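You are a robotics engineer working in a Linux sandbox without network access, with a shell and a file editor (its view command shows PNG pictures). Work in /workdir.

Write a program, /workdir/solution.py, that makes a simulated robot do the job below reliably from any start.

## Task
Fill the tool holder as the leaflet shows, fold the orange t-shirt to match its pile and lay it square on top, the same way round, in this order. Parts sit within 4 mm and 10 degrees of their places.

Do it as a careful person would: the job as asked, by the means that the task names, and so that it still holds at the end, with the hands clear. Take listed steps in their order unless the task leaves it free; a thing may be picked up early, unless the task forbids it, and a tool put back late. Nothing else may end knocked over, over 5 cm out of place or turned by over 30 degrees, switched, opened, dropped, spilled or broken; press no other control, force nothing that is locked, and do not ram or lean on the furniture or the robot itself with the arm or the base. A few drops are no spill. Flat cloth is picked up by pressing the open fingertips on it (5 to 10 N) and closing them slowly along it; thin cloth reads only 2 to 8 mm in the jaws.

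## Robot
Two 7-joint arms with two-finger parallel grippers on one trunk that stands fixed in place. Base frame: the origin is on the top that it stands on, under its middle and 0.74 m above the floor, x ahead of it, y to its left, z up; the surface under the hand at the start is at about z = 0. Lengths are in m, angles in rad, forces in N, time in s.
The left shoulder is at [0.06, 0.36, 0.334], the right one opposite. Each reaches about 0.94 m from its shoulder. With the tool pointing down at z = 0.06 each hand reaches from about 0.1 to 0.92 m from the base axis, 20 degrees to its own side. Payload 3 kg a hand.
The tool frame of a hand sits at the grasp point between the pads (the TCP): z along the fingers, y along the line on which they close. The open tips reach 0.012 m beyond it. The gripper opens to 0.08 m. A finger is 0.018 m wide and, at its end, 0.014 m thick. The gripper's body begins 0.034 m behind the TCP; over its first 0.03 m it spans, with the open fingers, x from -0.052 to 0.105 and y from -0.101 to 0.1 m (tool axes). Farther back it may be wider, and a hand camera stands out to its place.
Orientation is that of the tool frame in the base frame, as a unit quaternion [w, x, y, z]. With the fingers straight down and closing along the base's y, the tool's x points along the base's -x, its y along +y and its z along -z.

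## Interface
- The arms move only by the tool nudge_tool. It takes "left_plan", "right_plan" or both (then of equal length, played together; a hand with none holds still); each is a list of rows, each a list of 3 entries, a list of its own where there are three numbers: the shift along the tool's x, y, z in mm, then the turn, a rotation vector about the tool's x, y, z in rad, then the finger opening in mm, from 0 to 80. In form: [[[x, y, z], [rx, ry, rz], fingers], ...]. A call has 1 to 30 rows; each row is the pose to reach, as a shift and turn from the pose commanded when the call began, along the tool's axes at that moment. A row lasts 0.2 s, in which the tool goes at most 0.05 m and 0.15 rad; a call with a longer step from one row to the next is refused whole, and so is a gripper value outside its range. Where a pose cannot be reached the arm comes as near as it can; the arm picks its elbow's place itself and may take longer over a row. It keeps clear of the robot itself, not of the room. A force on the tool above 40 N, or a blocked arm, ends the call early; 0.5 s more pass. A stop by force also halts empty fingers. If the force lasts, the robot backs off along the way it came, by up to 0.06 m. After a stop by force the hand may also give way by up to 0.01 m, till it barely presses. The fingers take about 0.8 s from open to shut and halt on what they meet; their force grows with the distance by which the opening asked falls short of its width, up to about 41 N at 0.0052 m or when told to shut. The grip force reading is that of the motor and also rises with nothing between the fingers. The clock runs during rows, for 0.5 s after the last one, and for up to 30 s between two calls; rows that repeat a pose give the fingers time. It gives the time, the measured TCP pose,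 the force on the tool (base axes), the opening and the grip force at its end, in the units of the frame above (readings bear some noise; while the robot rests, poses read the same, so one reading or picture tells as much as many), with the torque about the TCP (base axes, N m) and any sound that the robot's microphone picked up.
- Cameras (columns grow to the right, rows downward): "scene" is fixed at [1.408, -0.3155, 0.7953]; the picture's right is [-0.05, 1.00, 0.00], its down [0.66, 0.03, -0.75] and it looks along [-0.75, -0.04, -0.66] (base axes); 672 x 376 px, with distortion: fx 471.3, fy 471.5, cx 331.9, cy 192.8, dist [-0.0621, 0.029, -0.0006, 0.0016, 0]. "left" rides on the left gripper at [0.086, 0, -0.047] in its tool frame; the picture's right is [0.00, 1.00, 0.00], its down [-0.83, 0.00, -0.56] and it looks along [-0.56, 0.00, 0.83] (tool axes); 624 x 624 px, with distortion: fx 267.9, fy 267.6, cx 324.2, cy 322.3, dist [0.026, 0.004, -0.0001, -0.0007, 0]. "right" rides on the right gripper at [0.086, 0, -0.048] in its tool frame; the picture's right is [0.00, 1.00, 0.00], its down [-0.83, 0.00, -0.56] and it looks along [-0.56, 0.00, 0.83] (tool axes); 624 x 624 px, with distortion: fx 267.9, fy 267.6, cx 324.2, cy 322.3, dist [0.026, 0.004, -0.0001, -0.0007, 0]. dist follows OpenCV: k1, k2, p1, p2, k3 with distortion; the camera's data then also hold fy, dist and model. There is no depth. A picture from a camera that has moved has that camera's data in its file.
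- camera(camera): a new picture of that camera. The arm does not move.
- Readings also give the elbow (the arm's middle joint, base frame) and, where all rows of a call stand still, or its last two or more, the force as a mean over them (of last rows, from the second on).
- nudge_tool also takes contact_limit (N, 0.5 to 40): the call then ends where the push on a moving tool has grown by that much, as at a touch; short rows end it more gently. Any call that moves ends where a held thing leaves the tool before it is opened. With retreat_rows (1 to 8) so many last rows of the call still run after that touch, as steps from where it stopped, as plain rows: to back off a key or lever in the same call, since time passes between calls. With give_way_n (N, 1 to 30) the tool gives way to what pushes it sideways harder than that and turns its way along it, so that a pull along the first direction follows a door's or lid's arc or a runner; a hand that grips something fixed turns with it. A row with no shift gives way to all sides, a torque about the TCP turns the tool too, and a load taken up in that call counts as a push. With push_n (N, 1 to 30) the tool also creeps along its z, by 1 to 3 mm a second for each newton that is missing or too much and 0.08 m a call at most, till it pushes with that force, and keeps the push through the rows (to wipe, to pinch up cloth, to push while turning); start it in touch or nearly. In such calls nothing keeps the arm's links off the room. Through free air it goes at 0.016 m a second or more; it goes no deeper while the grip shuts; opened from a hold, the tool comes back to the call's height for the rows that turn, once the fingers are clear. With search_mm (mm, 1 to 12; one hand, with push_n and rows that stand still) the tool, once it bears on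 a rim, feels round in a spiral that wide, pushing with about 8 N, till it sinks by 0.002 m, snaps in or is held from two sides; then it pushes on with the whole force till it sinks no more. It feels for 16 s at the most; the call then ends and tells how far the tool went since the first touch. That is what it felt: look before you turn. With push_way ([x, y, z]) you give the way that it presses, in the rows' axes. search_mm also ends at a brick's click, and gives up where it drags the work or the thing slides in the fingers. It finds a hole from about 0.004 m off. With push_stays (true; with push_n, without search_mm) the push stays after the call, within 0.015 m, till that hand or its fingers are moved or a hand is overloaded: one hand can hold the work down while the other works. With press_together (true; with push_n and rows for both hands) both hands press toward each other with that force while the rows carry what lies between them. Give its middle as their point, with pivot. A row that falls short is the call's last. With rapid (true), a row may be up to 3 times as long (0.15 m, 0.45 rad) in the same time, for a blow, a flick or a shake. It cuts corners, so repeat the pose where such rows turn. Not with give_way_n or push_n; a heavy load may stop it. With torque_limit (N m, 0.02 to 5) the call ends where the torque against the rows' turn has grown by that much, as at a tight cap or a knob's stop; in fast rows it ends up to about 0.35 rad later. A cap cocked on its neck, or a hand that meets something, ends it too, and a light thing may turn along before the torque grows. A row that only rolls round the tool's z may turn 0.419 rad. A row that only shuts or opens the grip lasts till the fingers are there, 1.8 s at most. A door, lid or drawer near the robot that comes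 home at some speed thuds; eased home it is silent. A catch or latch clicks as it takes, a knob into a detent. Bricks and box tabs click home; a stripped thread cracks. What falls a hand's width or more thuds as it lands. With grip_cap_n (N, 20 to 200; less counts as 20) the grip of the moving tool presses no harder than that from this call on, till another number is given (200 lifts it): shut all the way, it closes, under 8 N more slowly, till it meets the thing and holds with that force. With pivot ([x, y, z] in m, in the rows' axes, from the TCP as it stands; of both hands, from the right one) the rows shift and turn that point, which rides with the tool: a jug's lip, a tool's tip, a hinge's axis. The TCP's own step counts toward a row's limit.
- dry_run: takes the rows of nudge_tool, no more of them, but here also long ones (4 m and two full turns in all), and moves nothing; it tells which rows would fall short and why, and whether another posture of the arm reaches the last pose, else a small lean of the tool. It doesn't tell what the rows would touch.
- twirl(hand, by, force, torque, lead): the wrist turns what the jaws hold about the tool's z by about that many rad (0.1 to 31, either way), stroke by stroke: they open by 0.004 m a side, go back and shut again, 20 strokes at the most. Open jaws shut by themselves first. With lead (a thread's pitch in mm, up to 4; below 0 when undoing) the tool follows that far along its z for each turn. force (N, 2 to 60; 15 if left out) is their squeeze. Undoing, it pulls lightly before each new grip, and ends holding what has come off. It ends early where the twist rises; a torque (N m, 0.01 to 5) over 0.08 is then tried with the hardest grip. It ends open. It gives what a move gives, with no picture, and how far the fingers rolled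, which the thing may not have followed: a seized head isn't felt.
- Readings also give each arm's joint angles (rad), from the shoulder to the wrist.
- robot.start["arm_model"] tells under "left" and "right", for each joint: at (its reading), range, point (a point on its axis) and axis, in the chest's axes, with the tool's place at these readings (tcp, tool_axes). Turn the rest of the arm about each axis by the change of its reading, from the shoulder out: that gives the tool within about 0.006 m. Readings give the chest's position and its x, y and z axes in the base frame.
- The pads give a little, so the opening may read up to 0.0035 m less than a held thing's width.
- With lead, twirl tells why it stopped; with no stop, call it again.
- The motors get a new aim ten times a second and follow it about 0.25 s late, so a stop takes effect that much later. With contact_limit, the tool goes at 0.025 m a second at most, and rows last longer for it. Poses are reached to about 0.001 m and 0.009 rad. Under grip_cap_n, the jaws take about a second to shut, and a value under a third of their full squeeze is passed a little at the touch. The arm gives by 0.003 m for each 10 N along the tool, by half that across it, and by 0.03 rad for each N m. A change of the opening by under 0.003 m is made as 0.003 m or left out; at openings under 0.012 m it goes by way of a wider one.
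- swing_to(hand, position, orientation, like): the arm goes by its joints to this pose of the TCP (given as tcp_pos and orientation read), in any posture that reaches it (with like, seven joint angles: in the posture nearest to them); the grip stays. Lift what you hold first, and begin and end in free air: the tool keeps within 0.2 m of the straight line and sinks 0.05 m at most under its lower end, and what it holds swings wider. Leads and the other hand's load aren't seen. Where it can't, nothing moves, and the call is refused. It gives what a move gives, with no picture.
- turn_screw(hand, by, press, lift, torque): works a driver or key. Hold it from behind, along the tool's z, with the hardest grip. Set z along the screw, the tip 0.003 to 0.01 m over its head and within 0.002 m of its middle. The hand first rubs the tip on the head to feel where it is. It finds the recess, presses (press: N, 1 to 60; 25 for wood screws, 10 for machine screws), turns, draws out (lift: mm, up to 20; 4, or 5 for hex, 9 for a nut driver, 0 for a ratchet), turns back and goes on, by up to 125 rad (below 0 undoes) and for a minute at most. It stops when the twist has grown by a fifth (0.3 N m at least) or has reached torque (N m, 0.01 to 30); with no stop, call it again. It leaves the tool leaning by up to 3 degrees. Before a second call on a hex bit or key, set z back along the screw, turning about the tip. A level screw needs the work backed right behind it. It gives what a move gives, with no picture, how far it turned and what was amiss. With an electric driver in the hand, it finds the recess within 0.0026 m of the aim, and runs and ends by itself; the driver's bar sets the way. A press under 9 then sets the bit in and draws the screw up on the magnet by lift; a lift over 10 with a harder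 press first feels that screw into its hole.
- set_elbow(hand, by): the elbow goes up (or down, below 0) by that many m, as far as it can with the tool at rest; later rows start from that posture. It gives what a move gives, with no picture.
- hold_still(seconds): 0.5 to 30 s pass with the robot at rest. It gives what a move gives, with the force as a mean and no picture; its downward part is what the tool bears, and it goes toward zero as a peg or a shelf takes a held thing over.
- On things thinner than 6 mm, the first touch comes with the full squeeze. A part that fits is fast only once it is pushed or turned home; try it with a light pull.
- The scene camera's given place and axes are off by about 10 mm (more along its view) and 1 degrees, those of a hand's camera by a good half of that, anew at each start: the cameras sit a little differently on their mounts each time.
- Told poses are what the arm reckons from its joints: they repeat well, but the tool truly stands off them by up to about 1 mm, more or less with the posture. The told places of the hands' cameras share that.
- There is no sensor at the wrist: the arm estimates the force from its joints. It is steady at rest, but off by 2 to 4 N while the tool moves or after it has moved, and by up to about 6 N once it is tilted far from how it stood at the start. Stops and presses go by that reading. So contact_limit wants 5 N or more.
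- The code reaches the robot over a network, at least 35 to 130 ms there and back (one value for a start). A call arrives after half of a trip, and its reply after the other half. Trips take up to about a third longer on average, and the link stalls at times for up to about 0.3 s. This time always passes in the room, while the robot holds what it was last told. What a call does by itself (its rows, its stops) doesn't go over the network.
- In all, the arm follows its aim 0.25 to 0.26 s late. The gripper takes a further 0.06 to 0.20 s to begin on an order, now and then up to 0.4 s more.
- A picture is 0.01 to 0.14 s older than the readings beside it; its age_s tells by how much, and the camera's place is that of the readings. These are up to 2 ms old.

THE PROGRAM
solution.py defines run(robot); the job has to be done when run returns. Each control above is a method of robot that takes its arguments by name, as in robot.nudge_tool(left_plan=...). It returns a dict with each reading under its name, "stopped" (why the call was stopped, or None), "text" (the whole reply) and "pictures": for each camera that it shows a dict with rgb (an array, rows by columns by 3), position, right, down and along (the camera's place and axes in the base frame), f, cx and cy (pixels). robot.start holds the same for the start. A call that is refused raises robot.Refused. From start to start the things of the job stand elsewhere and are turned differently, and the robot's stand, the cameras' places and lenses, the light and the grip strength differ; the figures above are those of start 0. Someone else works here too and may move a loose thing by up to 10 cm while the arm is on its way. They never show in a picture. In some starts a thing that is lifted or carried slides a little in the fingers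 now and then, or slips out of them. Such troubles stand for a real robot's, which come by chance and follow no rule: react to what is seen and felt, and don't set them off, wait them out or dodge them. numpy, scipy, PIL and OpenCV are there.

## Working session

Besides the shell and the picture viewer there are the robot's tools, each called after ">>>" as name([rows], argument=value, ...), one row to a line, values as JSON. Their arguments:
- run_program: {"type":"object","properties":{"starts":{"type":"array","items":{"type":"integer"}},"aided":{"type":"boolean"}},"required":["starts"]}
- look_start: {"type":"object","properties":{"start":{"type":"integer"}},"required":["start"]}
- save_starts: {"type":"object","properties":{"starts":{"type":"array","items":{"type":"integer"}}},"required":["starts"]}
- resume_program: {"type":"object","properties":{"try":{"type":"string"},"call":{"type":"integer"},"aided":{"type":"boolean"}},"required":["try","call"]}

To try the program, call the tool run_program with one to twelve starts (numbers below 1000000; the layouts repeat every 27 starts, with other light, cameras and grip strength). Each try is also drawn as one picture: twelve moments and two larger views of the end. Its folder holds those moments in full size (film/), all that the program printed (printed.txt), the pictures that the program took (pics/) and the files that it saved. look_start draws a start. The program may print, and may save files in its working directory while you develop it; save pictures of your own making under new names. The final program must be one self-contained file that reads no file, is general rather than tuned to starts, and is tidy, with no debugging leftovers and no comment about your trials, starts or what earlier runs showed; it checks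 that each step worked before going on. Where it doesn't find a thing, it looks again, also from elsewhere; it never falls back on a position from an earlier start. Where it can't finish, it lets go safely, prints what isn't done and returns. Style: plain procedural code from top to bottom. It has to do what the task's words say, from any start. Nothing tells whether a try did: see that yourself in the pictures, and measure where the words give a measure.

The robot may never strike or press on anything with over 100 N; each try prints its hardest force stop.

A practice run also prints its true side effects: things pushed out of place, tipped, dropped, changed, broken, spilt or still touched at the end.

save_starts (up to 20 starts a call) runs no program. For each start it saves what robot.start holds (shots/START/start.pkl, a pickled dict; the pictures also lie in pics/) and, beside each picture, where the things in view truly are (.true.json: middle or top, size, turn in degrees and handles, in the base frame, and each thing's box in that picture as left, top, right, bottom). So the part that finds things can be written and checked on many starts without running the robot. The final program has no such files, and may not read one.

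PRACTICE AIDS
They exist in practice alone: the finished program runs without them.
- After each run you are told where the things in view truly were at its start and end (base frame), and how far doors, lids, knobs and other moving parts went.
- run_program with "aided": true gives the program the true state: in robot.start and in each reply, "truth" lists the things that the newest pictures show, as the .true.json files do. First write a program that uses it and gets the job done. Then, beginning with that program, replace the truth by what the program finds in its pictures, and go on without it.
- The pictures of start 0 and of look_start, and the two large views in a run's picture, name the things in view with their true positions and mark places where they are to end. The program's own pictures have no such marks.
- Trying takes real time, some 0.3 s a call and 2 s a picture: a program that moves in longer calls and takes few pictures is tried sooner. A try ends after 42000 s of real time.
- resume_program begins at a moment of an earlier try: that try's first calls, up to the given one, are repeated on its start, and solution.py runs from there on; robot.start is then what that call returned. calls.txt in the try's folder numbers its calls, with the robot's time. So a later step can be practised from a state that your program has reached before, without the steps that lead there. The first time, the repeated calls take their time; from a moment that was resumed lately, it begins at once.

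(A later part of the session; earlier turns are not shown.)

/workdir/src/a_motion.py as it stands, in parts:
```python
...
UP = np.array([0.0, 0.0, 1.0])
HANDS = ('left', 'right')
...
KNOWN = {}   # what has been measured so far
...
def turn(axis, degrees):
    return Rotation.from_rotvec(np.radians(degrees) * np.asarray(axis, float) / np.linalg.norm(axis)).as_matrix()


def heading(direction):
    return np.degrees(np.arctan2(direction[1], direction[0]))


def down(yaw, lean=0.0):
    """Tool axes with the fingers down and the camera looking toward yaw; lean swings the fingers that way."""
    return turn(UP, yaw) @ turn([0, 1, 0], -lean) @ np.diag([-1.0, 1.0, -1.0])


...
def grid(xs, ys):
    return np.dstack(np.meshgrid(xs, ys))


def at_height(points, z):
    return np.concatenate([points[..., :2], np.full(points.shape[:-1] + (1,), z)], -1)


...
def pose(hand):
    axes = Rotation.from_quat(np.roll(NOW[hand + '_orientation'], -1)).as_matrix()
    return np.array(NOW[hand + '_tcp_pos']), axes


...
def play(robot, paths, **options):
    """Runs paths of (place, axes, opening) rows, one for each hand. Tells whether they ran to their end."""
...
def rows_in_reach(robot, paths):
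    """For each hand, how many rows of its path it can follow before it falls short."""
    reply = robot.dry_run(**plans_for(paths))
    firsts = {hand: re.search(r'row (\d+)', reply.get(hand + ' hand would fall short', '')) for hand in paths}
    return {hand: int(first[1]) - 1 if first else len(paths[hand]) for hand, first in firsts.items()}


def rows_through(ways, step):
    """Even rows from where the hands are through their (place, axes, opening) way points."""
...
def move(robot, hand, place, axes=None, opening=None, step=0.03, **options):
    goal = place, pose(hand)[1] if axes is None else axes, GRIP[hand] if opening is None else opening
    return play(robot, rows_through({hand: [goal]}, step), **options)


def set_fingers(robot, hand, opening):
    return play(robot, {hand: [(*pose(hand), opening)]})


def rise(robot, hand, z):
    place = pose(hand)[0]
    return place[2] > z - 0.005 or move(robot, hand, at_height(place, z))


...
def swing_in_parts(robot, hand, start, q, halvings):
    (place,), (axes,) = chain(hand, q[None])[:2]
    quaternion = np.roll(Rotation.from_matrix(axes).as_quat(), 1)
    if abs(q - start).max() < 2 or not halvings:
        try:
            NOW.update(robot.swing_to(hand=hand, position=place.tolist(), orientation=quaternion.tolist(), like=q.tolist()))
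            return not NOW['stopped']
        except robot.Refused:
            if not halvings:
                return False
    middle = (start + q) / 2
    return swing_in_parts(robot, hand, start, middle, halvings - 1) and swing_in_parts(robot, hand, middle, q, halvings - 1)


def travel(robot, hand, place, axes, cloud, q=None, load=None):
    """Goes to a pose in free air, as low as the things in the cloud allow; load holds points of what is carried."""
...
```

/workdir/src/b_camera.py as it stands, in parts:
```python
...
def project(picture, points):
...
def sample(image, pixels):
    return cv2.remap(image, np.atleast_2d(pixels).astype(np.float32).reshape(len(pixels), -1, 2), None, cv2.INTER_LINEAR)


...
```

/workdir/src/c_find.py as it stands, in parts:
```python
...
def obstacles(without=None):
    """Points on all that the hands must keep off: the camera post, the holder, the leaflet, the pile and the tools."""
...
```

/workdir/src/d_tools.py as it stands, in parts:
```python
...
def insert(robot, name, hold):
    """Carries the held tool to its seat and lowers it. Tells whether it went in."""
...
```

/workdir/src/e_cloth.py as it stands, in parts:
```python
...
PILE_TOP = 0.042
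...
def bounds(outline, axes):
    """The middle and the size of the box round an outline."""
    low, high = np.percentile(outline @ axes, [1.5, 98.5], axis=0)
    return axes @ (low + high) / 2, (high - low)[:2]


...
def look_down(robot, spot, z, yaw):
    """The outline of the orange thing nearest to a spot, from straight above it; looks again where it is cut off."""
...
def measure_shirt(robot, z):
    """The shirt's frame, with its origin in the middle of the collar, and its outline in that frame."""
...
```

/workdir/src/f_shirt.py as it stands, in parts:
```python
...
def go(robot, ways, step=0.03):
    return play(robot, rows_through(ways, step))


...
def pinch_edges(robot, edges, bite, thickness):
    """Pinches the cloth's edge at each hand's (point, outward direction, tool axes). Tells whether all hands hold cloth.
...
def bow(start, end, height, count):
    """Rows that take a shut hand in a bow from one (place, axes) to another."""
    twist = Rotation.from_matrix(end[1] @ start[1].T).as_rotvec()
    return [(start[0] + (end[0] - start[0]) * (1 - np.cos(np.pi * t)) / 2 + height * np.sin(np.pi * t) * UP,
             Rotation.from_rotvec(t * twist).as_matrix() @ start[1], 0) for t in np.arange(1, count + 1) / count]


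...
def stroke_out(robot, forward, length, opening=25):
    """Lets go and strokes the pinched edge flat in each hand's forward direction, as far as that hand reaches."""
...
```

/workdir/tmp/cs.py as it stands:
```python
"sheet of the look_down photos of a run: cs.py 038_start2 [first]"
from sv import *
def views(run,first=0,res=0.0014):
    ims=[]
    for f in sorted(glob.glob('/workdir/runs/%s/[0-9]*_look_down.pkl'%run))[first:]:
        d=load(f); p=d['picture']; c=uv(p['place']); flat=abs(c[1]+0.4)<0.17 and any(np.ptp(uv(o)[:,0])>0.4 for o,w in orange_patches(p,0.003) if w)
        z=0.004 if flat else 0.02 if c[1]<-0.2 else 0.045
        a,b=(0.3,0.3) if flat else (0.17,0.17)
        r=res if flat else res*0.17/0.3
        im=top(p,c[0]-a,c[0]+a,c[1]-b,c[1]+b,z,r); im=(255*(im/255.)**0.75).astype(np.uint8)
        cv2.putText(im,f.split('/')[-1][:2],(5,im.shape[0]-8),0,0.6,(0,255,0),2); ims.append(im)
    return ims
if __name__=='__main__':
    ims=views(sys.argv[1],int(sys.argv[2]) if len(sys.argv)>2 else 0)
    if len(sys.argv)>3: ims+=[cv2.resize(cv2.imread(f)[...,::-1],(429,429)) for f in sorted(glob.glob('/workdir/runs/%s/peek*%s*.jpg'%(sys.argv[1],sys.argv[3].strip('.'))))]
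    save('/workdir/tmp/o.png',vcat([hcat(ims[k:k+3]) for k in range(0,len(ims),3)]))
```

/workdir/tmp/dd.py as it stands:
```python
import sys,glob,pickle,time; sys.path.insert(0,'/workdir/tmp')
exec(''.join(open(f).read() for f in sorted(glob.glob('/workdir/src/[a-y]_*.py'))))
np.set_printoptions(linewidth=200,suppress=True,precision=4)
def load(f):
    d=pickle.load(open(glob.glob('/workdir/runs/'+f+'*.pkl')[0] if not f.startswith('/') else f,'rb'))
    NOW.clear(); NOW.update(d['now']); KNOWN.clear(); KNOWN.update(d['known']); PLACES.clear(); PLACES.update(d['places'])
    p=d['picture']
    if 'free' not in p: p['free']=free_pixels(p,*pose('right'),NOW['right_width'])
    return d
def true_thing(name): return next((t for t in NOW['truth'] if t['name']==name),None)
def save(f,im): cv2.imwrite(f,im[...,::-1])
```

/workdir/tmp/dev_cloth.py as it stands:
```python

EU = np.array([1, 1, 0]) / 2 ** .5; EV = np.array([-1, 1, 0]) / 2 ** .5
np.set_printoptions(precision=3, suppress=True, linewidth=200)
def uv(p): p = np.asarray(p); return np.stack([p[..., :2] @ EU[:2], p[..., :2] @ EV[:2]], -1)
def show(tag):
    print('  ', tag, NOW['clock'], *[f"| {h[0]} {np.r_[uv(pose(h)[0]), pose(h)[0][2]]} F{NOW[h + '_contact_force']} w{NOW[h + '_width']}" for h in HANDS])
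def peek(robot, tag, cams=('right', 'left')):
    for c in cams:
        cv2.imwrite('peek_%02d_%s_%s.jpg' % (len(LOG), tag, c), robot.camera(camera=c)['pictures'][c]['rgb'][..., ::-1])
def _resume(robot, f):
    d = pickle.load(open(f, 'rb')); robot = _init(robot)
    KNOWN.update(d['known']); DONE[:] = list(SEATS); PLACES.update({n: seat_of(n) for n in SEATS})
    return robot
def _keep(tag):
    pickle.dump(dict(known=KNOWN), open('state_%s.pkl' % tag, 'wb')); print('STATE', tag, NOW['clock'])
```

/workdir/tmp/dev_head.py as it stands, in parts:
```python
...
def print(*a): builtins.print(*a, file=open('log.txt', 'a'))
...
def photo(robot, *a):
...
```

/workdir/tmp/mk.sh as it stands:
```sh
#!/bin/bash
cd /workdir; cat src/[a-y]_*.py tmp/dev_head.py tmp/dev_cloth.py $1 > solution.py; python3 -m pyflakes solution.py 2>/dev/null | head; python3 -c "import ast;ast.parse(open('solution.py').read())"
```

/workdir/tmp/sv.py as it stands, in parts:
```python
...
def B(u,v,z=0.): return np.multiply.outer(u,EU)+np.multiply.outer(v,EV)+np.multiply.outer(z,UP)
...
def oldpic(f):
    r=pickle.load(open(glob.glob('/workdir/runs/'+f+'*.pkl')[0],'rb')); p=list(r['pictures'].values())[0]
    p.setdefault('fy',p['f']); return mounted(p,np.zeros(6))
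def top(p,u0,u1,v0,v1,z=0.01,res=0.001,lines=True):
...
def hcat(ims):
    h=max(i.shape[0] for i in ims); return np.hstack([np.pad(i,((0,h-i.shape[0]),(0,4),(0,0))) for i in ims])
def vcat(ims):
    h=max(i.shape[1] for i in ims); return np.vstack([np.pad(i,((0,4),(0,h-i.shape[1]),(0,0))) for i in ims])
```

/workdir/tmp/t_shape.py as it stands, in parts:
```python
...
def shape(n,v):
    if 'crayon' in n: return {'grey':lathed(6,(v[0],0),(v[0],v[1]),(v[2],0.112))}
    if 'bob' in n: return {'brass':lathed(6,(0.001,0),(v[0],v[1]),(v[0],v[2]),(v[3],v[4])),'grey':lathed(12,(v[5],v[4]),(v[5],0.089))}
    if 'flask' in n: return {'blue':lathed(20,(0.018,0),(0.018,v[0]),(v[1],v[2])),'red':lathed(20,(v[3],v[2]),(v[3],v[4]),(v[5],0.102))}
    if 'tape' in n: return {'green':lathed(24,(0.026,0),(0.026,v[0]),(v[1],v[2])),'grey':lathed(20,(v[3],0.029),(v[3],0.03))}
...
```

```bash
cd /workdir; for r in $(ls runs | head -30); do echo "== $r $(wc -l < runs/$r/calls.txt) $(ls runs/$r | grep -v -e '^film' -e pics -e calls -e printed -e solution | head -14 | tr '\n' ' ' | cut -c1-170)"; done; ls tmp | tr '\n' ' '
```

```text
== 002_start1  
== 004_start0 11 holder.pkl leaf1.pkl pile.pkl scene.pkl shirt.pkl 
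== 005_start2 17 holder.pkl leaf0.pkl leaf1.pkl leaf2.pkl leaf3.pkl leaf4.pkl leaf5.pkl tools1.pkl 
== 006_start2 4 00_above_left.pkl 01_above_right.pkl 
== 007_start2 12 00_pinch_left.pkl 01_pinch_right.pkl 02_lift_left.pkl 03_lift_right.pkl 04_lift_scene.pkl 
== 008_start2 19 00_mid_scene.pkl 01_end_scene.pkl 02_end_left.pkl 03_done_scene.pkl 04_top_left.pkl 05_top_right.pkl 
== 009_start2 28 00_slid_scene.pkl 01_top_right.pkl 02_pinch_left.pkl 03_pinch_right.pkl 04_done_scene.pkl 05_top_left.pkl 06_top_right.pkl 
== 010_start2 39 00_pinch_left.pkl 01_pinch_right.pkl 02_pulled_scene.pkl 03_mid_scene.pkl 04_end_scene.pkl 
== 011_start2 56 
== 012_start2 43 00_mid_left.pkl 01_mid_right.pkl 02_end_scene.pkl 03_done_scene.pkl 04_top_left.pkl 05_top_right.pkl 
== 013_start2 65 00_pinch_right.pkl 01_pinch_left.pkl 02_up_left.pkl 03_up_scene.pkl 04_over_left.pkl 05_over_scene.pkl 06_mid_left.pkl 07_down_left.pkl 08_pile_right.pkl 09_done_left.pkl
== 014_start2 57 00_top_left.pkl 01_turn_scene.pkl 02_top_left.pkl 03_turn_scene.pkl 04_top_left.pkl 05_done_scene.pkl 
== 015_start0 22 00_pile_left.pkl 01_over_right.pkl 02_clear_scene.pkl 03_holder-45_right.pkl 04_holder45_right.pkl 05_holder135_right.pkl 06_tools135_right.pkl 07_tools45_right.pkl 08_fa
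== 015_start1 22 00_pile_left.pkl 01_over_right.pkl 02_clear_scene.pkl 03_holder-45_right.pkl 04_holder45_right.pkl 05_holder135_right.pkl 06_tools135_right.pkl 07_tools45_right.pkl 08_fa
== 016_start10 22 00_pile_left.pkl 01_over_right.pkl 02_clear_scene.pkl 03_holder-45_right.pkl 04_holder45_right.pkl 05_holder135_right.pkl 06_tools135_right.pkl 07_tools45_right.pkl 08_fa
== 016_start11 22 00_pile_left.pkl 01_over_right.pkl 02_clear_scene.pkl 03_holder-45_right.pkl 04_holder45_right.pkl 05_holder135_right.pkl 06_tools135_right.pkl 07_tools45_right.pkl 08_fa
== 016_start12 22 00_pile_left.pkl 01_over_right.pkl 02_clear_scene.pkl 03_holder-45_right.pkl 04_holder45_right.pkl 05_holder135_right.pkl 06_tools135_right.pkl 07_tools45_right.pkl 08_fa
== 016_start13 22 00_pile_left.pkl 01_over_right.pkl 02_clear_scene.pkl 03_holder-45_right.pkl 04_holder45_right.pkl 05_holder135_right.pkl 06_tools135_right.pkl 07_tools45_right.pkl 08_fa
== 016_start2 22 00_pile_left.pkl 01_over_right.pkl 02_clear_scene.pkl 03_holder-45_right.pkl 04_holder45_right.pkl 05_holder135_right.pkl 06_tools135_right.pkl 07_tools45_right.pkl 08_fa
== 016_start3 22 00_pile_left.pkl 01_over_right.pkl 02_clear_scene.pkl 03_holder-45_right.pkl 04_holder45_right.pkl 05_holder135_right.pkl 06_tools135_right.pkl 07_tools45_right.pkl 08_fa
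== 016_start4 22 00_pile_left.pkl 01_over_right.pkl 02_clear_scene.pkl 03_holder-45_right.pkl 04_holder45_right.pkl 05_holder135_right.pkl 06_tools135_right.pkl 07_tools45_right.pkl 08_fa
== 016_start5 22 00_pile_left.pkl 01_over_right.pkl 02_clear_scene.pkl 03_holder-45_right.pkl 04_holder45_right.pkl 05_holder135_right.pkl 06_tools135_right.pkl 07_tools45_right.pkl 08_fa
== 016_start6 22 00_pile_left.pkl 01_over_right.pkl 02_clear_scene.pkl 03_holder-45_right.pkl 04_holder45_right.pkl 05_holder135_right.pkl 06_tools135_right.pkl 07_tools45_right.pkl 08_fa
== 016_start7 22 00_pile_left.pkl 01_over_right.pkl 02_clear_scene.pkl 03_holder-45_right.pkl 04_holder45_right.pkl 05_holder135_right.pkl 06_tools135_right.pkl 07_tools45_right.pkl 08_fa
== 016_start8 22 00_pile_left.pkl 01_over_right.pkl 02_clear_scene.pkl 03_holder-45_right.pkl 04_holder45_right.pkl 05_holder135_right.pkl 06_tools135_right.pkl 07_tools45_right.pkl 08_fa
== 016_start9 22 00_pile_left.pkl 01_over_right.pkl 02_clear_scene.pkl 03_holder-45_right.pkl 04_holder45_right.pkl 05_holder135_right.pkl 06_tools135_right.pkl 07_tools45_right.pkl 08_fa
== 017_start14 22 00_pile_left.pkl 01_over_right.pkl 02_clear_scene.pkl 03_holder-45_right.pkl 04_holder45_right.pkl 05_holder135_right.pkl 06_tools135_right.pkl 07_tools45_right.pkl 08_fa
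== 017_start15 22 00_pile_left.pkl 01_over_right.pkl 02_clear_scene.pkl 03_holder-45_right.pkl 04_holder45_right.pkl 05_holder135_right.pkl 06_tools135_right.pkl 07_tools45_right.pkl 08_fa
== 017_start16 22 00_pile_left.pkl 01_over_right.pkl 02_clear_scene.pkl 03_holder-45_right.pkl 04_holder45_right.pkl 05_holder135_right.pkl 06_tools135_right.pkl 07_tools45_right.pkl 08_fa
== 017_start17 22 00_pile_left.pkl 01_over_right.pkl 02_clear_scene.pkl 03_holder-45_right.pkl 04_holder45_right.pkl 05_holder135_right.pkl 06_tools135_right.pkl 07_tools45_right.pkl 08_fa
G.npy a.py arm.py brief.py cal.py cs.py data.py dd.py dev_cloth.py dev_droop.py dev_gather.py dev_head.py dev_tools.py fitgeo.py geo.py kin.py kin2.py last.sh lib0.py lib1.py mk.sh mounts.pkl o.png o2.png p1.txt p2.txt piles.npy r1.py r2.py raw.py see.py shapes.py sheet.py sheet0.png sheet1.png sheet2.png show2.py show3.py show_fit.py show_paint.py sv.py t_find.py t_find2.py t_hold.py t_hov2.py t_hover.py t_lay.py t_pale.py t_plan.py t_rand.py t_reach.py t_reach2.py t_seat.py t_shape.py t_tri.py tools_only_v1.py view.py vis.py bash: runs/002_start1/calls.txt: No such file or directory
```

```bash
cd /workdir; for r in 012 013 014; do echo "=== $r"; sed -n '/^def run/,$p' runs/${r}_start2/solution.py | cut -c1-210 | head -48; ls runs/${r}_start2 | grep pkl | tr '\n' ' '; done
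```

```text
=== 012
def run(robot):
    note(robot.start)
    S['grip'] = {'left': 40, 'right': 40}
    vc = -0.345
    R = {'left': down(-45, 8), 'right': down(135, 8)}
    V = {'left': vc + 0.078, 'right': vc - 0.078}
    swing(robot, 'left', B(0.41, -0.25, 0.12), R['left'], [0.6, 0.5, 0, 2.4, 0, 0.1, -0.2])
    swing(robot, 'right', B(0.41, -0.44, 0.12), R['right'], [0.6, 0.8, 0, 1.7, 0, 0.7, -1.8])
    grab(robot, {h: (B(0.419, V[h]), EU, R[h], 0.028) for h in H2}, w=38, z=0.0145)
    u0 = 0.391; s = 0.10
    go(robot, {h: [(B(u0 + 0.005, V[h], 0.028),), (B(u0 + s, V[h], 0.03),)] for h in H2}, step=0.02)
    u1 = -0.066 + s + 0.028
    m, d = (u0 + s + u1) / 2, (u0 + s - u1) / 2
    paths = {h: [(B(m + d * np.cos(a), V[h], 0.03 + 0.005 * a / np.pi + 0.62 * d * np.sin(a)), rot(EV, 15 * min(1, a / 2)) @ R[h], 0) for a in np.linspace(0, np.pi, 22)[1:]] for h in H2}
    play(robot, {h: p[:14] for h, p in paths.items()})
    snap(robot, 'left', 'mid'); snap(robot, 'right', 'mid'); t = shirt_truth()
    dv = np.dot(t['neck'], EV) - vc; du = np.dot(t['neck'], EU) - 0.004 + 0.028 - u1
    print('correct', du, dv)
    play(robot, {h: [(q + B(du, dv) * min(1, (i + 1) / 4), Rq, w) for i, (q, Rq, w) in enumerate(p[14:])] for h, p in paths.items()})
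    show('end'); snap(robot, 'scene', 'end'); shirt_truth()
    play(robot, {h: [(B(u1 + du - y, V[h] + dv, 0.035 + z), paths[h][-1][1], w) for z, y, w in ((0, 0, 0), (0.002, 0, 15), (0.002, 0.005, 25), (0.002, 0.015, 25), (0.002, 0.025, 25), (0.01, 0.03, 25), (0.03, 0.
    go(robot, {'left': [(B(0.15, -0.22, 0.15),), (B(0.25, -0.27, 0.3), down(-45, -10))], 'right': [(B(0.15, -0.5, 0.15), down(90)), (B(0.2, -0.55, 0.25), down(45, -34))]}, step=0.045, turn=0.14)
    snap(robot, 'scene', 'done'); snap(robot, 'left', 'top'); snap(robot, 'right', 'top'); shirt_truth()
00_mid_left.pkl 01_mid_right.pkl 02_end_scene.pkl 03_done_scene.pkl 04_top_left.pkl 05_top_right.pkl === 013
def run(robot):
    note(robot.start)
    S['grip'] = {'left': 40, 'right': 40}
    vc = -0.349; h = 'right'
    go(robot, {'left': [(B(0.55, -0.15, 0.3), down(-45))]}, step=0.045, turn=0.14)
    swing(robot, 'left', B(0.62, -0.2, 0.2), down(-135, 30))
    swing(robot, 'right', B(0.25, vc, 0.12), down(-45), [0.6, 0.4, 0, 2.3, 0, 0.5, 1.4])
    grab(robot, {h: (B(0.264, vc), EU, down(-45), 0.04)}, w=56, z=0.016, hover=0.055)
    snap(robot, 'right', 'pinch'); snap(robot, 'left', 'pinch')
    go(robot, {h: [(B(0.224, vc, 0.06),), (B(0.21, vc, 0.15),), (B(0.19, vc, 0.24),), (B(0.19, vc, 0.33),)]}, step=0.025)
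    show('up', [h]); snap(robot, 'left', 'up'); snap(robot, 'scene', 'up'); shirt_truth()
    c = np.array([0.165, 0.164, 0]); yaw = 40
    a = np.array([np.cos(np.radians(yaw)), np.sin(np.radians(yaw)), 0]); b = np.cross(UP, a)
    go(robot, {h: [(B(0.2, -0.25, 0.33), down(45)), (B(0.2, -0.12, 0.33), down(yaw + 90))]}, step=0.03, turn=0.12)
    R = down(yaw + 90)
    go(robot, {h: [(c - a * 0.11 + UP * 0.33, rot(b, 30) @ R)]}, step=0.02, turn=0.08)
    show('over', [h]); snap(robot, 'left', 'over'); snap(robot, 'scene', 'over'); shirt_truth()
    L = 0.225
    path = [(c + a * (-0.11 + 0.205 * t ** 1.0) + UP * (0.068 + 0.225 * (1 - t) ** 1.0 + 0.035 * np.sin(np.pi * t)), rot(b, 30 - 10 * t) @ R, 0) for t in np.linspace(0, 1, 16)]
    play(robot, {h: path[:8]}); snap(robot, 'left', 'mid'); shirt_truth()
    play(robot, {h: path[8:]}); show('down', [h]); snap(robot, 'left', 'down'); shirt_truth()
    e, R, _ = path[-1]
    play(robot, {h: [(e + a * y + UP * z, R, w) for z, y, w in ((0, 0, 0), (0.002, 0, 15), (0.004, 0.005, 30), (0.008, 0.012, 45), (0.015, 0.02, 60), (0.03, 0.025, 60), (0.06, 0.025, 60), (0.1, 0.025, 60))]})
    go(robot, {h: [(B(0.25, -0.1, 0.25), down(90, -20))]}, step=0.045, turn=0.14)
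    snap(robot, 'right', 'pile'); snap(robot, 'left', 'done'); shirt_truth()
00_pinch_right.pkl 01_pinch_left.pkl 02_up_left.pkl 03_up_scene.pkl 04_over_left.pkl 05_over_scene.pkl 06_mid_left.pkl 07_down_left.pkl 08_pile_right.pkl 09_done_left.pkl === 014
def run(robot):
    note(robot.start)
    S['grip'] = {'left': 40, 'right': 40}
    vc = -0.349; h = 'right'
    go(robot, {'left': [(B(0.42, -0.12, 0.25), down(-70, 0), 80)]}, step=0.045, turn=0.14)
    swing(robot, 'right', B(0.16, vc, 0.12), down(45), [0.6, 0.4, 0, 2.3, 0, 0.5, 0])
    c = B(0.15, vc)
    go(robot, {h: [(c + UP * 0.1, None, 80), (c + UP * 0.045,)]})
    go(robot, {h: [(c + UP * 0.012,)]}, step=0.004, contact_limit=6)
    show('touch', [h])
    z = pose(h)[0][2] - 0.001
    for yaw in (135, 225):
        go(robot, {h: [(c + B(0.03, 0) * (yaw - 45) / 90 + UP * z, down(yaw))]}, turn=0.12)
        show('turned', [h]); snap(robot, 'left', 'top'); snap(robot, 'scene', 'turn'); shirt_truth()
    go(robot, {h: [(c + B(0.06, 0) + UP * 0.1,), (B(0.15, -0.55, 0.25), down(135))]}, step=0.045, turn=0.14)
    go(robot, {'left': [(B(0.22, -0.3, 0.25), down(-45, -20))]}, step=0.045, turn=0.14)
    snap(robot, 'left', 'top'); snap(robot, 'scene', 'done'); shirt_truth()
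00_top_left.pkl 01_turn_scene.pkl 02_top_left.pkl 03_turn_scene.pkl 04_top_left.pkl 05_done_scene.pkl 
```

```bash
cd /workdir/tmp; cat > v1.py <<'E'
from sv import *
def raw(f,s=420):
    r=pickle.load(open(glob.glob('/workdir/runs/'+f+'*.pkl')[0],'rb')); p=list(r['pictures'].values())[0]['rgb']
    return cv2.resize(p,(int(p.shape[1]*s/p.shape[0]),s))
a=[top(oldpic('012_start2/04'),0.05,0.5,-0.6,-0.15,0.015,0.00107), top(oldpic('014_start2/02'),0.05,0.5,-0.6,-0.15,0.015,0.00107), top(oldpic('014_start2/04'),0.05,0.5,-0.6,-0.15,0.015,0.00107)]
b=[raw('013_start2/03',300)[:,150:],raw('013_start2/05',300)[:,150:],raw('013_start2/06',300),raw('013_start2/09',300)]
save('o.png',vcat([hcat(a),hcat(b)]))
E
python3 v1.py
```

```text
(no output)
```

View /workdir/tmp/o.png

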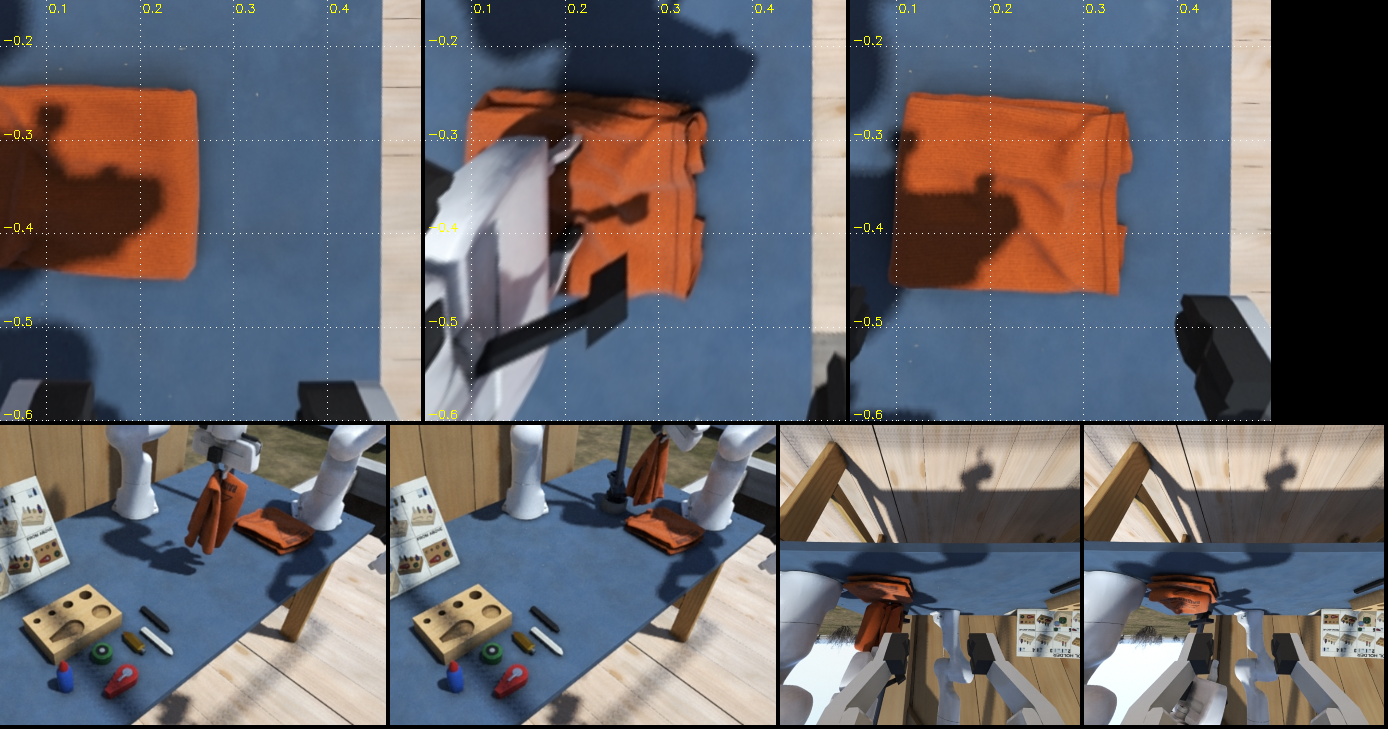

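```bash
cd /workdir/tmp; cat > fin.py <<'E'
"final photo(s) over the pile's outline: fin.py run [index ...]"
from sv import *
def final(f,z=0.058,res=0.0007,half=0.16):
    d=load(f); p=d['picture']; m,ax,size=KNOWN['pile']
    g=grid(np.arange(-half,half,res),np.arange(half,-half,-res))
    im=sample(p['rgb'],project(p,m+at_height(g,z)@ax.T)).copy()
    l=im.astype(np.float32); lum=cv2.GaussianBlur(l[...,0],(0,0),40); im=np.clip(l*(170/(lum+25))[...,None]**0.8,0,255).astype(np.uint8)
    for e,c in ((0,(0,255,0)),(0.025,(255,255,0))):
        a=((half-size/2-e)/res).astype(int); b=((half+size/2+e)/res).astype(int)
        im[a[1],a[0]:b[0]:3]=c; im[b[1],a[0]:b[0]:3]=c; im[a[1]:b[1]:3,a[0]]=c; im[a[1]:b[1]:3,b[0]]=c
    cv2.putText(im,f.split('/')[-2]+' '+f.split('/')[-1][:2],(5,im.shape[0]-8),0,0.5,(0,255,0),1)
    return im
if __name__=='__main__':
    ims=[final(sorted(glob.glob('/workdir/runs/%s/[0-9]*_look_down.pkl'%r))[-1]) for r in sys.argv[1:]]
    save('/workdir/tmp/o.png',vcat([hcat(ims[k:k+3]) for k in range(0,len(ims),3)]))
E
python3 fin.py 038_start2 041_start2 042_start2
```

```text
(no output)
```

View /workdir/tmp/o.png

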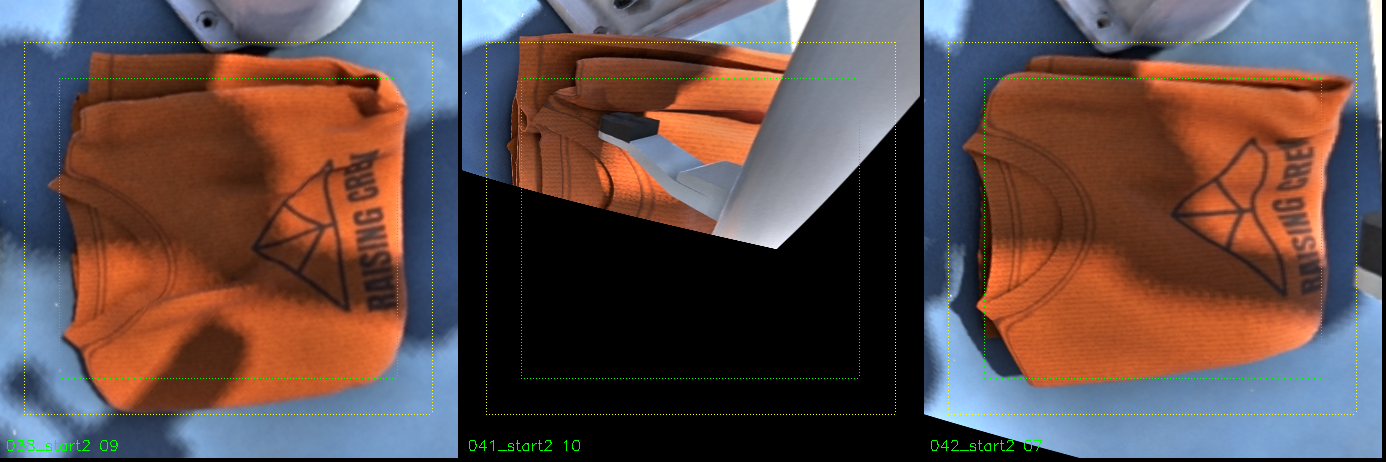

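```bash
cd /workdir; cat > tmp/r1.py <<'E'

def press(robot, spot, axes, z):
    set_fingers(robot, 'right', 80)
    travel(robot, 'right', at_height(spot, z + 0.05), axes, obstacles())
    move(robot, 'right', at_height(spot, z + 0.025))
    move(robot, 'right', at_height(spot, z + 0.008), step=0.004, contact_limit=6)
    show('pressed')


def fold_collar(robot):
    origin, axes, outline = measure_shirt(robot, 0.006)
    along, bite = axes[:, 0], 0.025
    press(robot, origin + 0.36 * along, axes @ down(0), 0.0)
    move(robot, 'right', pose('right')[0] + 0.07 * along, step=0.012)
    rise(robot, 'right', 0.08)
    KNOWN['shirt'] = KNOWN['shirt'][0] + 0.07 * along, axes
    origin, axes, outline = measure_shirt(robot, 0.006)
    along = axes[:, 0]
    hands = {'left': axes @ down(-90, 14), 'right': axes @ down(90, 14)}
    upper = outline[outline[:, 0] < 0.1]
    ys = {'left': upper[:, 1].max() - 0.02, 'right': upper[:, 1].min() + 0.02}
    spots = {hand: np.array([upper[abs(upper[:, 1] - y) < 0.004, 0].min(), y, 0]) for hand, y in ys.items()}
    print(spots)
    pinch_edges(robot, {hand: (origin + axes @ spots[hand], -along, hands[hand]) for hand in HANDS}, bite, 0.005)
    peek(robot, 'pinch')
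    ways = {}
    for hand in HANDS:
        start, frame = pose(hand)[0] + 0.008 * UP, pose(hand)[1]
        reach = KNOWN['pile'][2][0] + 0.01 - spots[hand][0] - bite
        end = at_height(start + 2 * reach * along, 0.036), turn(axes[:, 1], -15) @ hands[hand]
        ways[hand] = bow((start, frame), end, 0.7 * reach, 20)
    go(robot, ways, 0.035)
    show('over'); peek(robot, 'over')
    stroke_out(robot, {hand: along for hand in HANDS}, 0.03)
    KNOWN['shirt'] = origin + 0.37 * along, turn(UP, 180) @ axes


def twist(robot):
    origin, axes, outline = measure_shirt(robot, 0.015)
    middle = bounds(outline @ axes.T + origin, axes)[0]
    goal = KNOWN['pile'][0] - 0.33 * KNOWN['pile'][1][:, 1]
    goal = np.array([0.425, -0.085, 0])
    yaw = heading(axes[:, 0]) % 360 - 180
    press(robot, middle, down(yaw), 0.004)
    z = pose('right')[0][2] - 0.0005
    go(robot, {'right': [(at_height(middle + t * (goal - middle), z), down(yaw + 180 * t), 80) for t in (1 / 3, 2 / 3, 1)]})
    show('twisted')
    rise(robot, 'right', 0.08)
    KNOWN['shirt'] = goal, turn(UP, 180) @ axes


def draw_onto_pile(robot, bite=0.032, ends_at={'left': (-30, -45, 10), 'right': (10, -5, 15)}, lip=0.045):
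    middle, square, (length, width) = KNOWN['pile']
    origin, axes, outline = measure_shirt(robot, 0.015)
    ends = np.percentile(outline[:, 0], [1.5, 98.5])
    spots = {'left': ends[1] - 0.035, 'right': ends[0] + 0.055}
    leans = {'left': down(0, -30), 'right': down(0, -10)}
    edges = {hand: origin + axes @ [x, outline[abs(outline[:, 0] - x) < 0.015, 1].max(), 0] for hand, x in spots.items()}
    pinch_edges(robot, {hand: (edges[hand], axes[:, 1], axes @ leans[hand]) for hand in ('right', 'left')}, bite, 0.01)
    peek(robot, 'edge')
    ways = {}
    for hand in HANDS:
        start = pose(hand)[0]
        end = middle + square @ [(start - origin) @ axes[:, 0] - ends.mean(), width / 2 - lip, PILE_TOP + 0.033]
        yaw, lean, roll = ends_at[hand]
        last = square @ turn(UP, yaw) @ turn([1, 0, 0], roll) @ down(0, lean)
        ways[hand] = [(start + 0.02 * UP + 0.005 * axes[:, 1], pose(hand)[1], 0), (at_height(start + 0.2 * (end - start), 0.1), axes @ leans[hand], 0),
                      (end + 0.015 * UP - 0.02 * square[:, 1], last, 0), (end, last, 0)]
    paths = rows_through(ways, 0.02)
    print('   reach', rows_in_reach(robot, paths), len(paths['left']))
    play(robot, paths)
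    show('on'); peek(robot, 'on')
    stroke_out(robot, {hand: np.cross(UP, np.cross(pose(hand)[1][:, 1], UP)) for hand in HANDS}, 0.03, 30)
    show('out')


def run(robot):
    robot = _resume(robot, '/workdir/runs/042_start2/state_c.pkl')
    fold_collar(robot); _keep('d')
    twist(robot); _keep('e')
    draw_onto_pile(robot); _keep('f')
    rise(robot, 'right', 0.2)
    look_down(robot, KNOWN['pile'][0], 0.05, 0)
E
tmp/mk.sh tmp/r1.py; python3 - <<'E'
import sys; sys.path.insert(0,'/workdir/tmp')
from sv import *
print(B(0.24,-0.36))
E
```

```text
[ 0.4243 -0.0849  0.    ]
```

>>> resume_program(try="042_start2", call=236, aided=true)

```text
start 2: the program crashed; ended at 490 s after 80 calls; force stops 0; side effects: none; picture: runs/043_start2/film.png
truly, at the start (base frame, m): chalk reel middle [0.88, -0.347, 0.016], turned 143.0 degrees; pocket tape middle [0.802, -0.402, 0.015], turned 140.0 degrees; plumb bob middle [0.751, -0.324, 0.013], turned 132.0 degrees; white crayon middle [0.741, -0.263, 0.009], turned 135.0 degrees; black crayon middle [0.661, -0.269, 0.009], turned 133.0 degrees; chalk flask middle [0.9, -0.477, 0.051], turned 157.0 degrees; orange t-shirt middle [0.418, -0.19, 0.002], its own corners (two of the hem, then the upper outer ends) [[0.473, 0.122, 0.002], [0.73, -0.136, 0.003], [0.522, -0.474, 0.003], [0.134, -0.086, 0.003]], the middle of its top edge [0.259, -0.349, 0.002], 100% lying open; tool holder leaflet middle [0.52, -0.769, 0.133], turned 137.0 degrees
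truly, at the end (base frame, m): chalk reel middle [0.766, -0.498, 0.053], turned 135.0 degrees; pocket tape middle [0.686, -0.417, 0.052], turned 45.0 degrees; plumb bob middle [0.668, -0.512, 0.049], turned -44.0 degrees; white crayon middle [0.739, -0.583, 0.064], turned -19.0 degrees; black crayon middle [0.705, -0.55, 0.064], turned -11.0 degrees; chalk flask middle [0.626, -0.472, 0.059], turned 125.0 degrees; orange t-shirt middle [0.176, 0.173, 0.054], its own corners (two of the hem, then the upper outer ends) [[0.107, 0.072, 0.056], [0.093, 0.103, 0.056], [0.155, 0.199, 0.051], [0.126, 0.195, 0.054]], the middle of its top edge [0.083, 0.101, 0.057], 26% lying open; folded orange t-shirt middle [0.164, 0.165, 0.031], turned 130.0 degrees; folded orange t-shirt middle [0.166, 0.167, 0.01], turned 127.0 degrees
Traceback (most recent call last):
  File "solution.py", line 1313, in run
    look_down(robot, KNOWN['pile'][0], 0.05, 0)
    ~~~~~~~~~^^^^^^^^^^^^^^^^^^^^^^^^^^^^^^^^^^
  File "solution.py", line 1010, in look_down
    raise RuntimeError('the shirt or its pile was not found')
RuntimeError: the shirt or its pile was not found
```

```bash
cd /workdir/tmp; cat ../runs/043_start2/log.txt; python3 - <<'E'
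from cs import *
from fin import final
r='043_start2'
ims=views(r)[1:4]
fs=sorted(glob.glob('/workdir/runs/%s/[0-9]*_look_down.pkl'%r))
ims+=[final(fs[4]),final(fs[-1])]+[cv2.resize(cv2.imread(f)[...,::-1],(429,429)) for f in sorted(glob.glob('/workdir/runs/%s/peek*_on_l*.jpg'%r))]
save('o.png',vcat([hcat(ims[k:k+3]) for k in range(0,len(ims),3)]))
E
```

```text
   0 look_down None 386.0 None
shirt [-0.068 -0.372] 3.500000000000007 [-0.002 -0.101] [0.496 0.099]
   stop 392.8 nudge_tool {'contact_limit': 6} stopped in row 5 (right hand): the force on the tool changed by as much as  [ 0.455 -0.041  0.017]
   pressed 392.8 | l [0.672 0.106 0.25 ] F[0.2, 1.1, -0.8] w0.0746 | r [ 0.293 -0.351  0.017] F[-1.2, -0.7, 2.0] w0.0801
   1 look_down None 399.6 None
shirt [ 0.    -0.373] 3.75 [-0.001 -0.1  ] [0.492 0.099]
{'left': array([0.014, 0.079, 0.   ]), 'right': array([ 0.011, -0.08 ,  0.   ])}
   pinched 417.1 | l [ 0.034 -0.293  0.017] F[0.6, -0.3, 1.6] w0.0041 | r [ 0.041 -0.45   0.017] F[-1.6, -1.6, 5.6] w0.0058
   over 421.9 | l [ 0.449 -0.266  0.035] F[0.6, 0.2, -1.2] w0.0017 | r [ 0.461 -0.421  0.034] F[-1.1, 0.6, 1.0] w0.0058
   stroke {'left': 0.03, 'right': 0.03}
STATE d 425.0
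   2 look_down None 435.5 None
shirt [ 0.488 -0.345] -174.00000000000003 [-0.001 -0.102] [0.225 0.093]
   stop 442.3 nudge_tool {'contact_limit': 6} stopped in row 4 (right hand): the force on the tool changed by as much as  [0.516 0.017 0.024]
   pressed 442.3 | l [0.672 0.106 0.25 ] F[-0.4, -0.2, 0.0] w0.0746 | r [ 0.377 -0.352  0.024] F[-1.2, -1.0, 3.5] w0.0799
   twisted 448.3 | l [0.672 0.106 0.25 ] F[-0.5, -0.2, 0.3] w0.0746 | r [ 0.24  -0.36   0.023] F[1.0, 0.8, 4.3] w0.0799
STATE e 449.3
   3 look_down None 456.4 None
shirt [ 0.108 -0.339] -5.25 [-0.001 -0.104] [0.243 0.091]
   pinched 468.9 | l [ 0.319 -0.299  0.023] F[2.1, 0.1, 2.6] w0.007 | r [ 0.168 -0.287  0.022] F[-2.2, -0.3, 3.9] w0.0071
   reach {'left': 23, 'right': 23} 23
   on 474.5 | l [0.327 0.052 0.076] F[1.2, -3.1, -0.3] w0.0044 | r [0.176 0.066 0.073] F[1.2, -2.0, 0.7] w0.0066
   stroke {'left': 0.03, 'right': 0.03}
   out 482.2 | l [0.318 0.04  0.136] F[0.6, -0.2, 1.9] w0.0801 | r [0.178 0.051 0.134] F[-2.0, -0.6, 0.4] w0.0801
STATE f 482.2
   text 485.8 ['right hand out of reach, approached as far as the arm can: row 2 (row 2: the arm would meet the other arm; short by 0.023 m and 0.0 rad)']
   4 look_down None 485.8 None
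   text 487.2 ['right hand out of reach, approached as far as the arm can: row 1 (row 1: the arm would meet the other arm; short by 0.026 m and 0.0 rad)']
   5 look_down None 487.2 None
   text 488.6 ['right hand out of reach, approached as far as the arm can: row 1 (row 1: the arm would meet the other arm; short by 0.026 m and 0.0 rad)']
   6 look_down None 488.6 None
   text 490.0 ['right hand out of reach, approached as far as the arm can: row 1 (row 1: the arm would meet the other arm; short by 0.026 m and 0.0 rad)']
   7 look_down None 490.0 None
```

View /workdir/tmp/o.png

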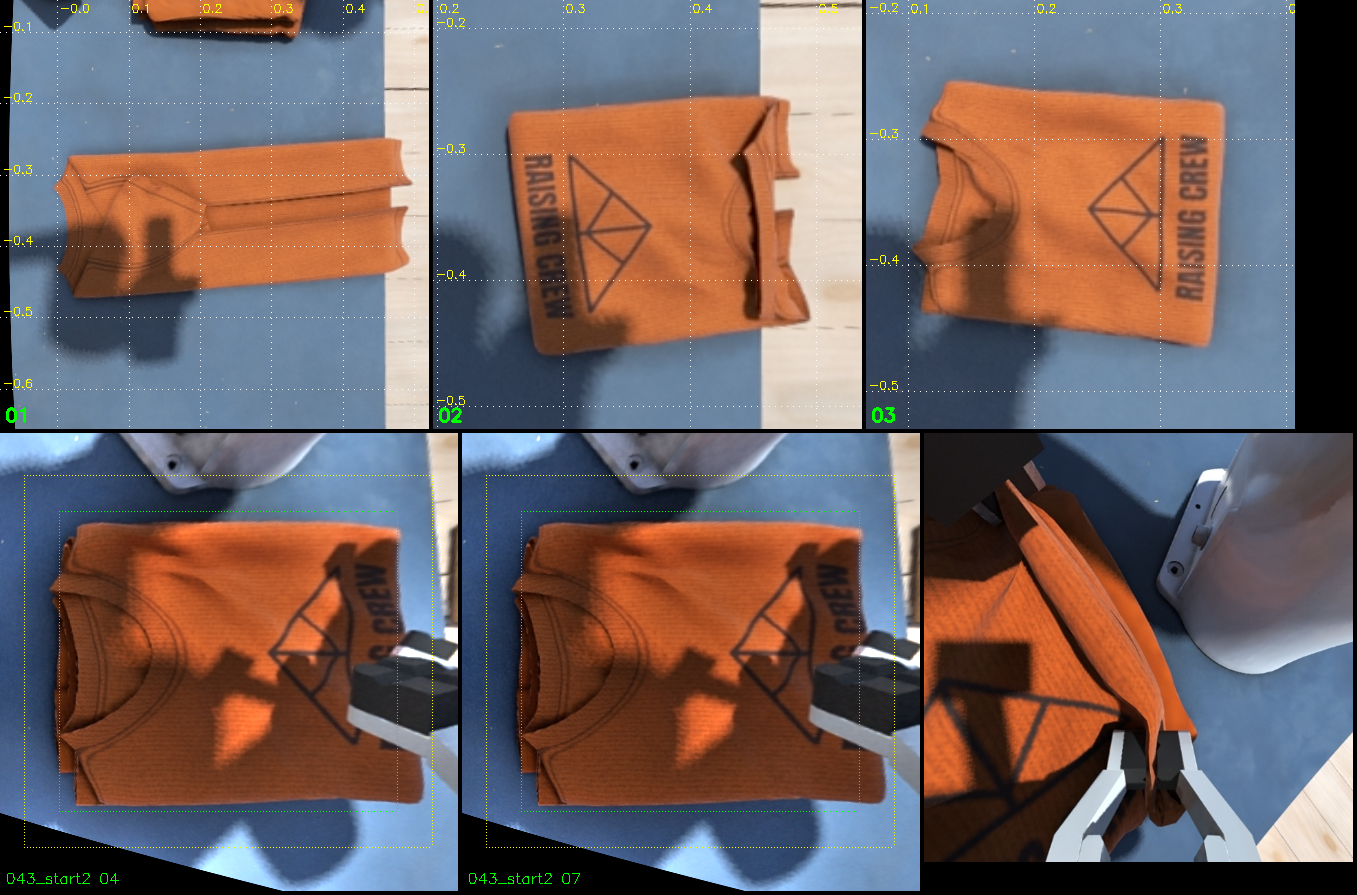

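```bash
cd /workdir/tmp; cat > pk.py <<'E'
"peeks side by side: pk.py run tag [tag ...]"
from sv import *
ims=[]
for t in sys.argv[2:]:
    for f in sorted(glob.glob('/workdir/runs/%s/peek*_%s*.jpg'%(sys.argv[1],t))):
        im=cv2.imread(f)[...,::-1][110:560,90:540]; im=(255*(im/255.)**0.65).astype(np.uint8).copy(); cv2.putText(im,f.split('/')[-1][5:-4],(5,15),0,0.5,(0,255,0),1); ims.append(im)
save('o.png',vcat([hcat(ims[k:k+3]) for k in range(0,len(ims),3)]))
E
python3 pk.py 043_start2 pinch over edge; tail -82 ../runs/043_start2/calls.txt | tr '\n' ';' | sed 's/nudge_tool/n/g; s/swing_to/sw/g; s/ s / /g'
```

```text
231 363.2 sw;232 364.2 n;233 367.6 n;234 371.0 n;235 371.1 dry_run;236 378.5 n;237 381.3 sw;238 382.1 n;239 383.1 n;240 385.2 sw;241 386.0 n;242 386.4 camera;243 387.2 n;244 389.6 sw;245 390.4 n;246 391.2 n;247 392.8 n;248 394.6 n;249 395.8 n;250 396.6 n;251 398.8 sw;252 399.6 n;253 400.0 camera;254 401.2 n;255 405.2 sw;256 406.1 n;257 407.2 n;258 410.1 sw;259 412.9 sw;260 413.6 n;261 417.1 n;262 417.1 camera;263 417.3 camera;264 421.9 n;265 422.0 camera;266 422.1 camera;267 422.2 dry_run;268 425.0 n;269 428.2 sw;270 429.0 n;271 430.0 n;272 432.4 sw;273 434.7 sw;274 435.5 n;275 435.9 camera;276 436.8 n;277 439.2 sw;278 440.1 n;279 440.9 n;280 442.3 n;281 448.3 n;282 449.3 n;283 450.1 n;284 452.9 sw;285 455.6 sw;286 456.4 n;287 456.8 camera;288 458.0 n;289 460.1 sw;290 460.9 n;291 462.1 n;292 464.8 sw;293 465.6 n;294 468.9 n;295 469.1 camera;296 469.2 camera;297 469.3 dry_run;298 474.5 n;299 474.6 camera;300 474.7 camera;301 474.8 dry_run;302 482.2 n;303 483.4 n;304 484.6 n;305 485.8 n;306 486.2 camera;307 487.2 n;308 487.6 camera;309 488.6 n;310 489.0 camera;311 490.0 n;312 490.4 camera;
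```

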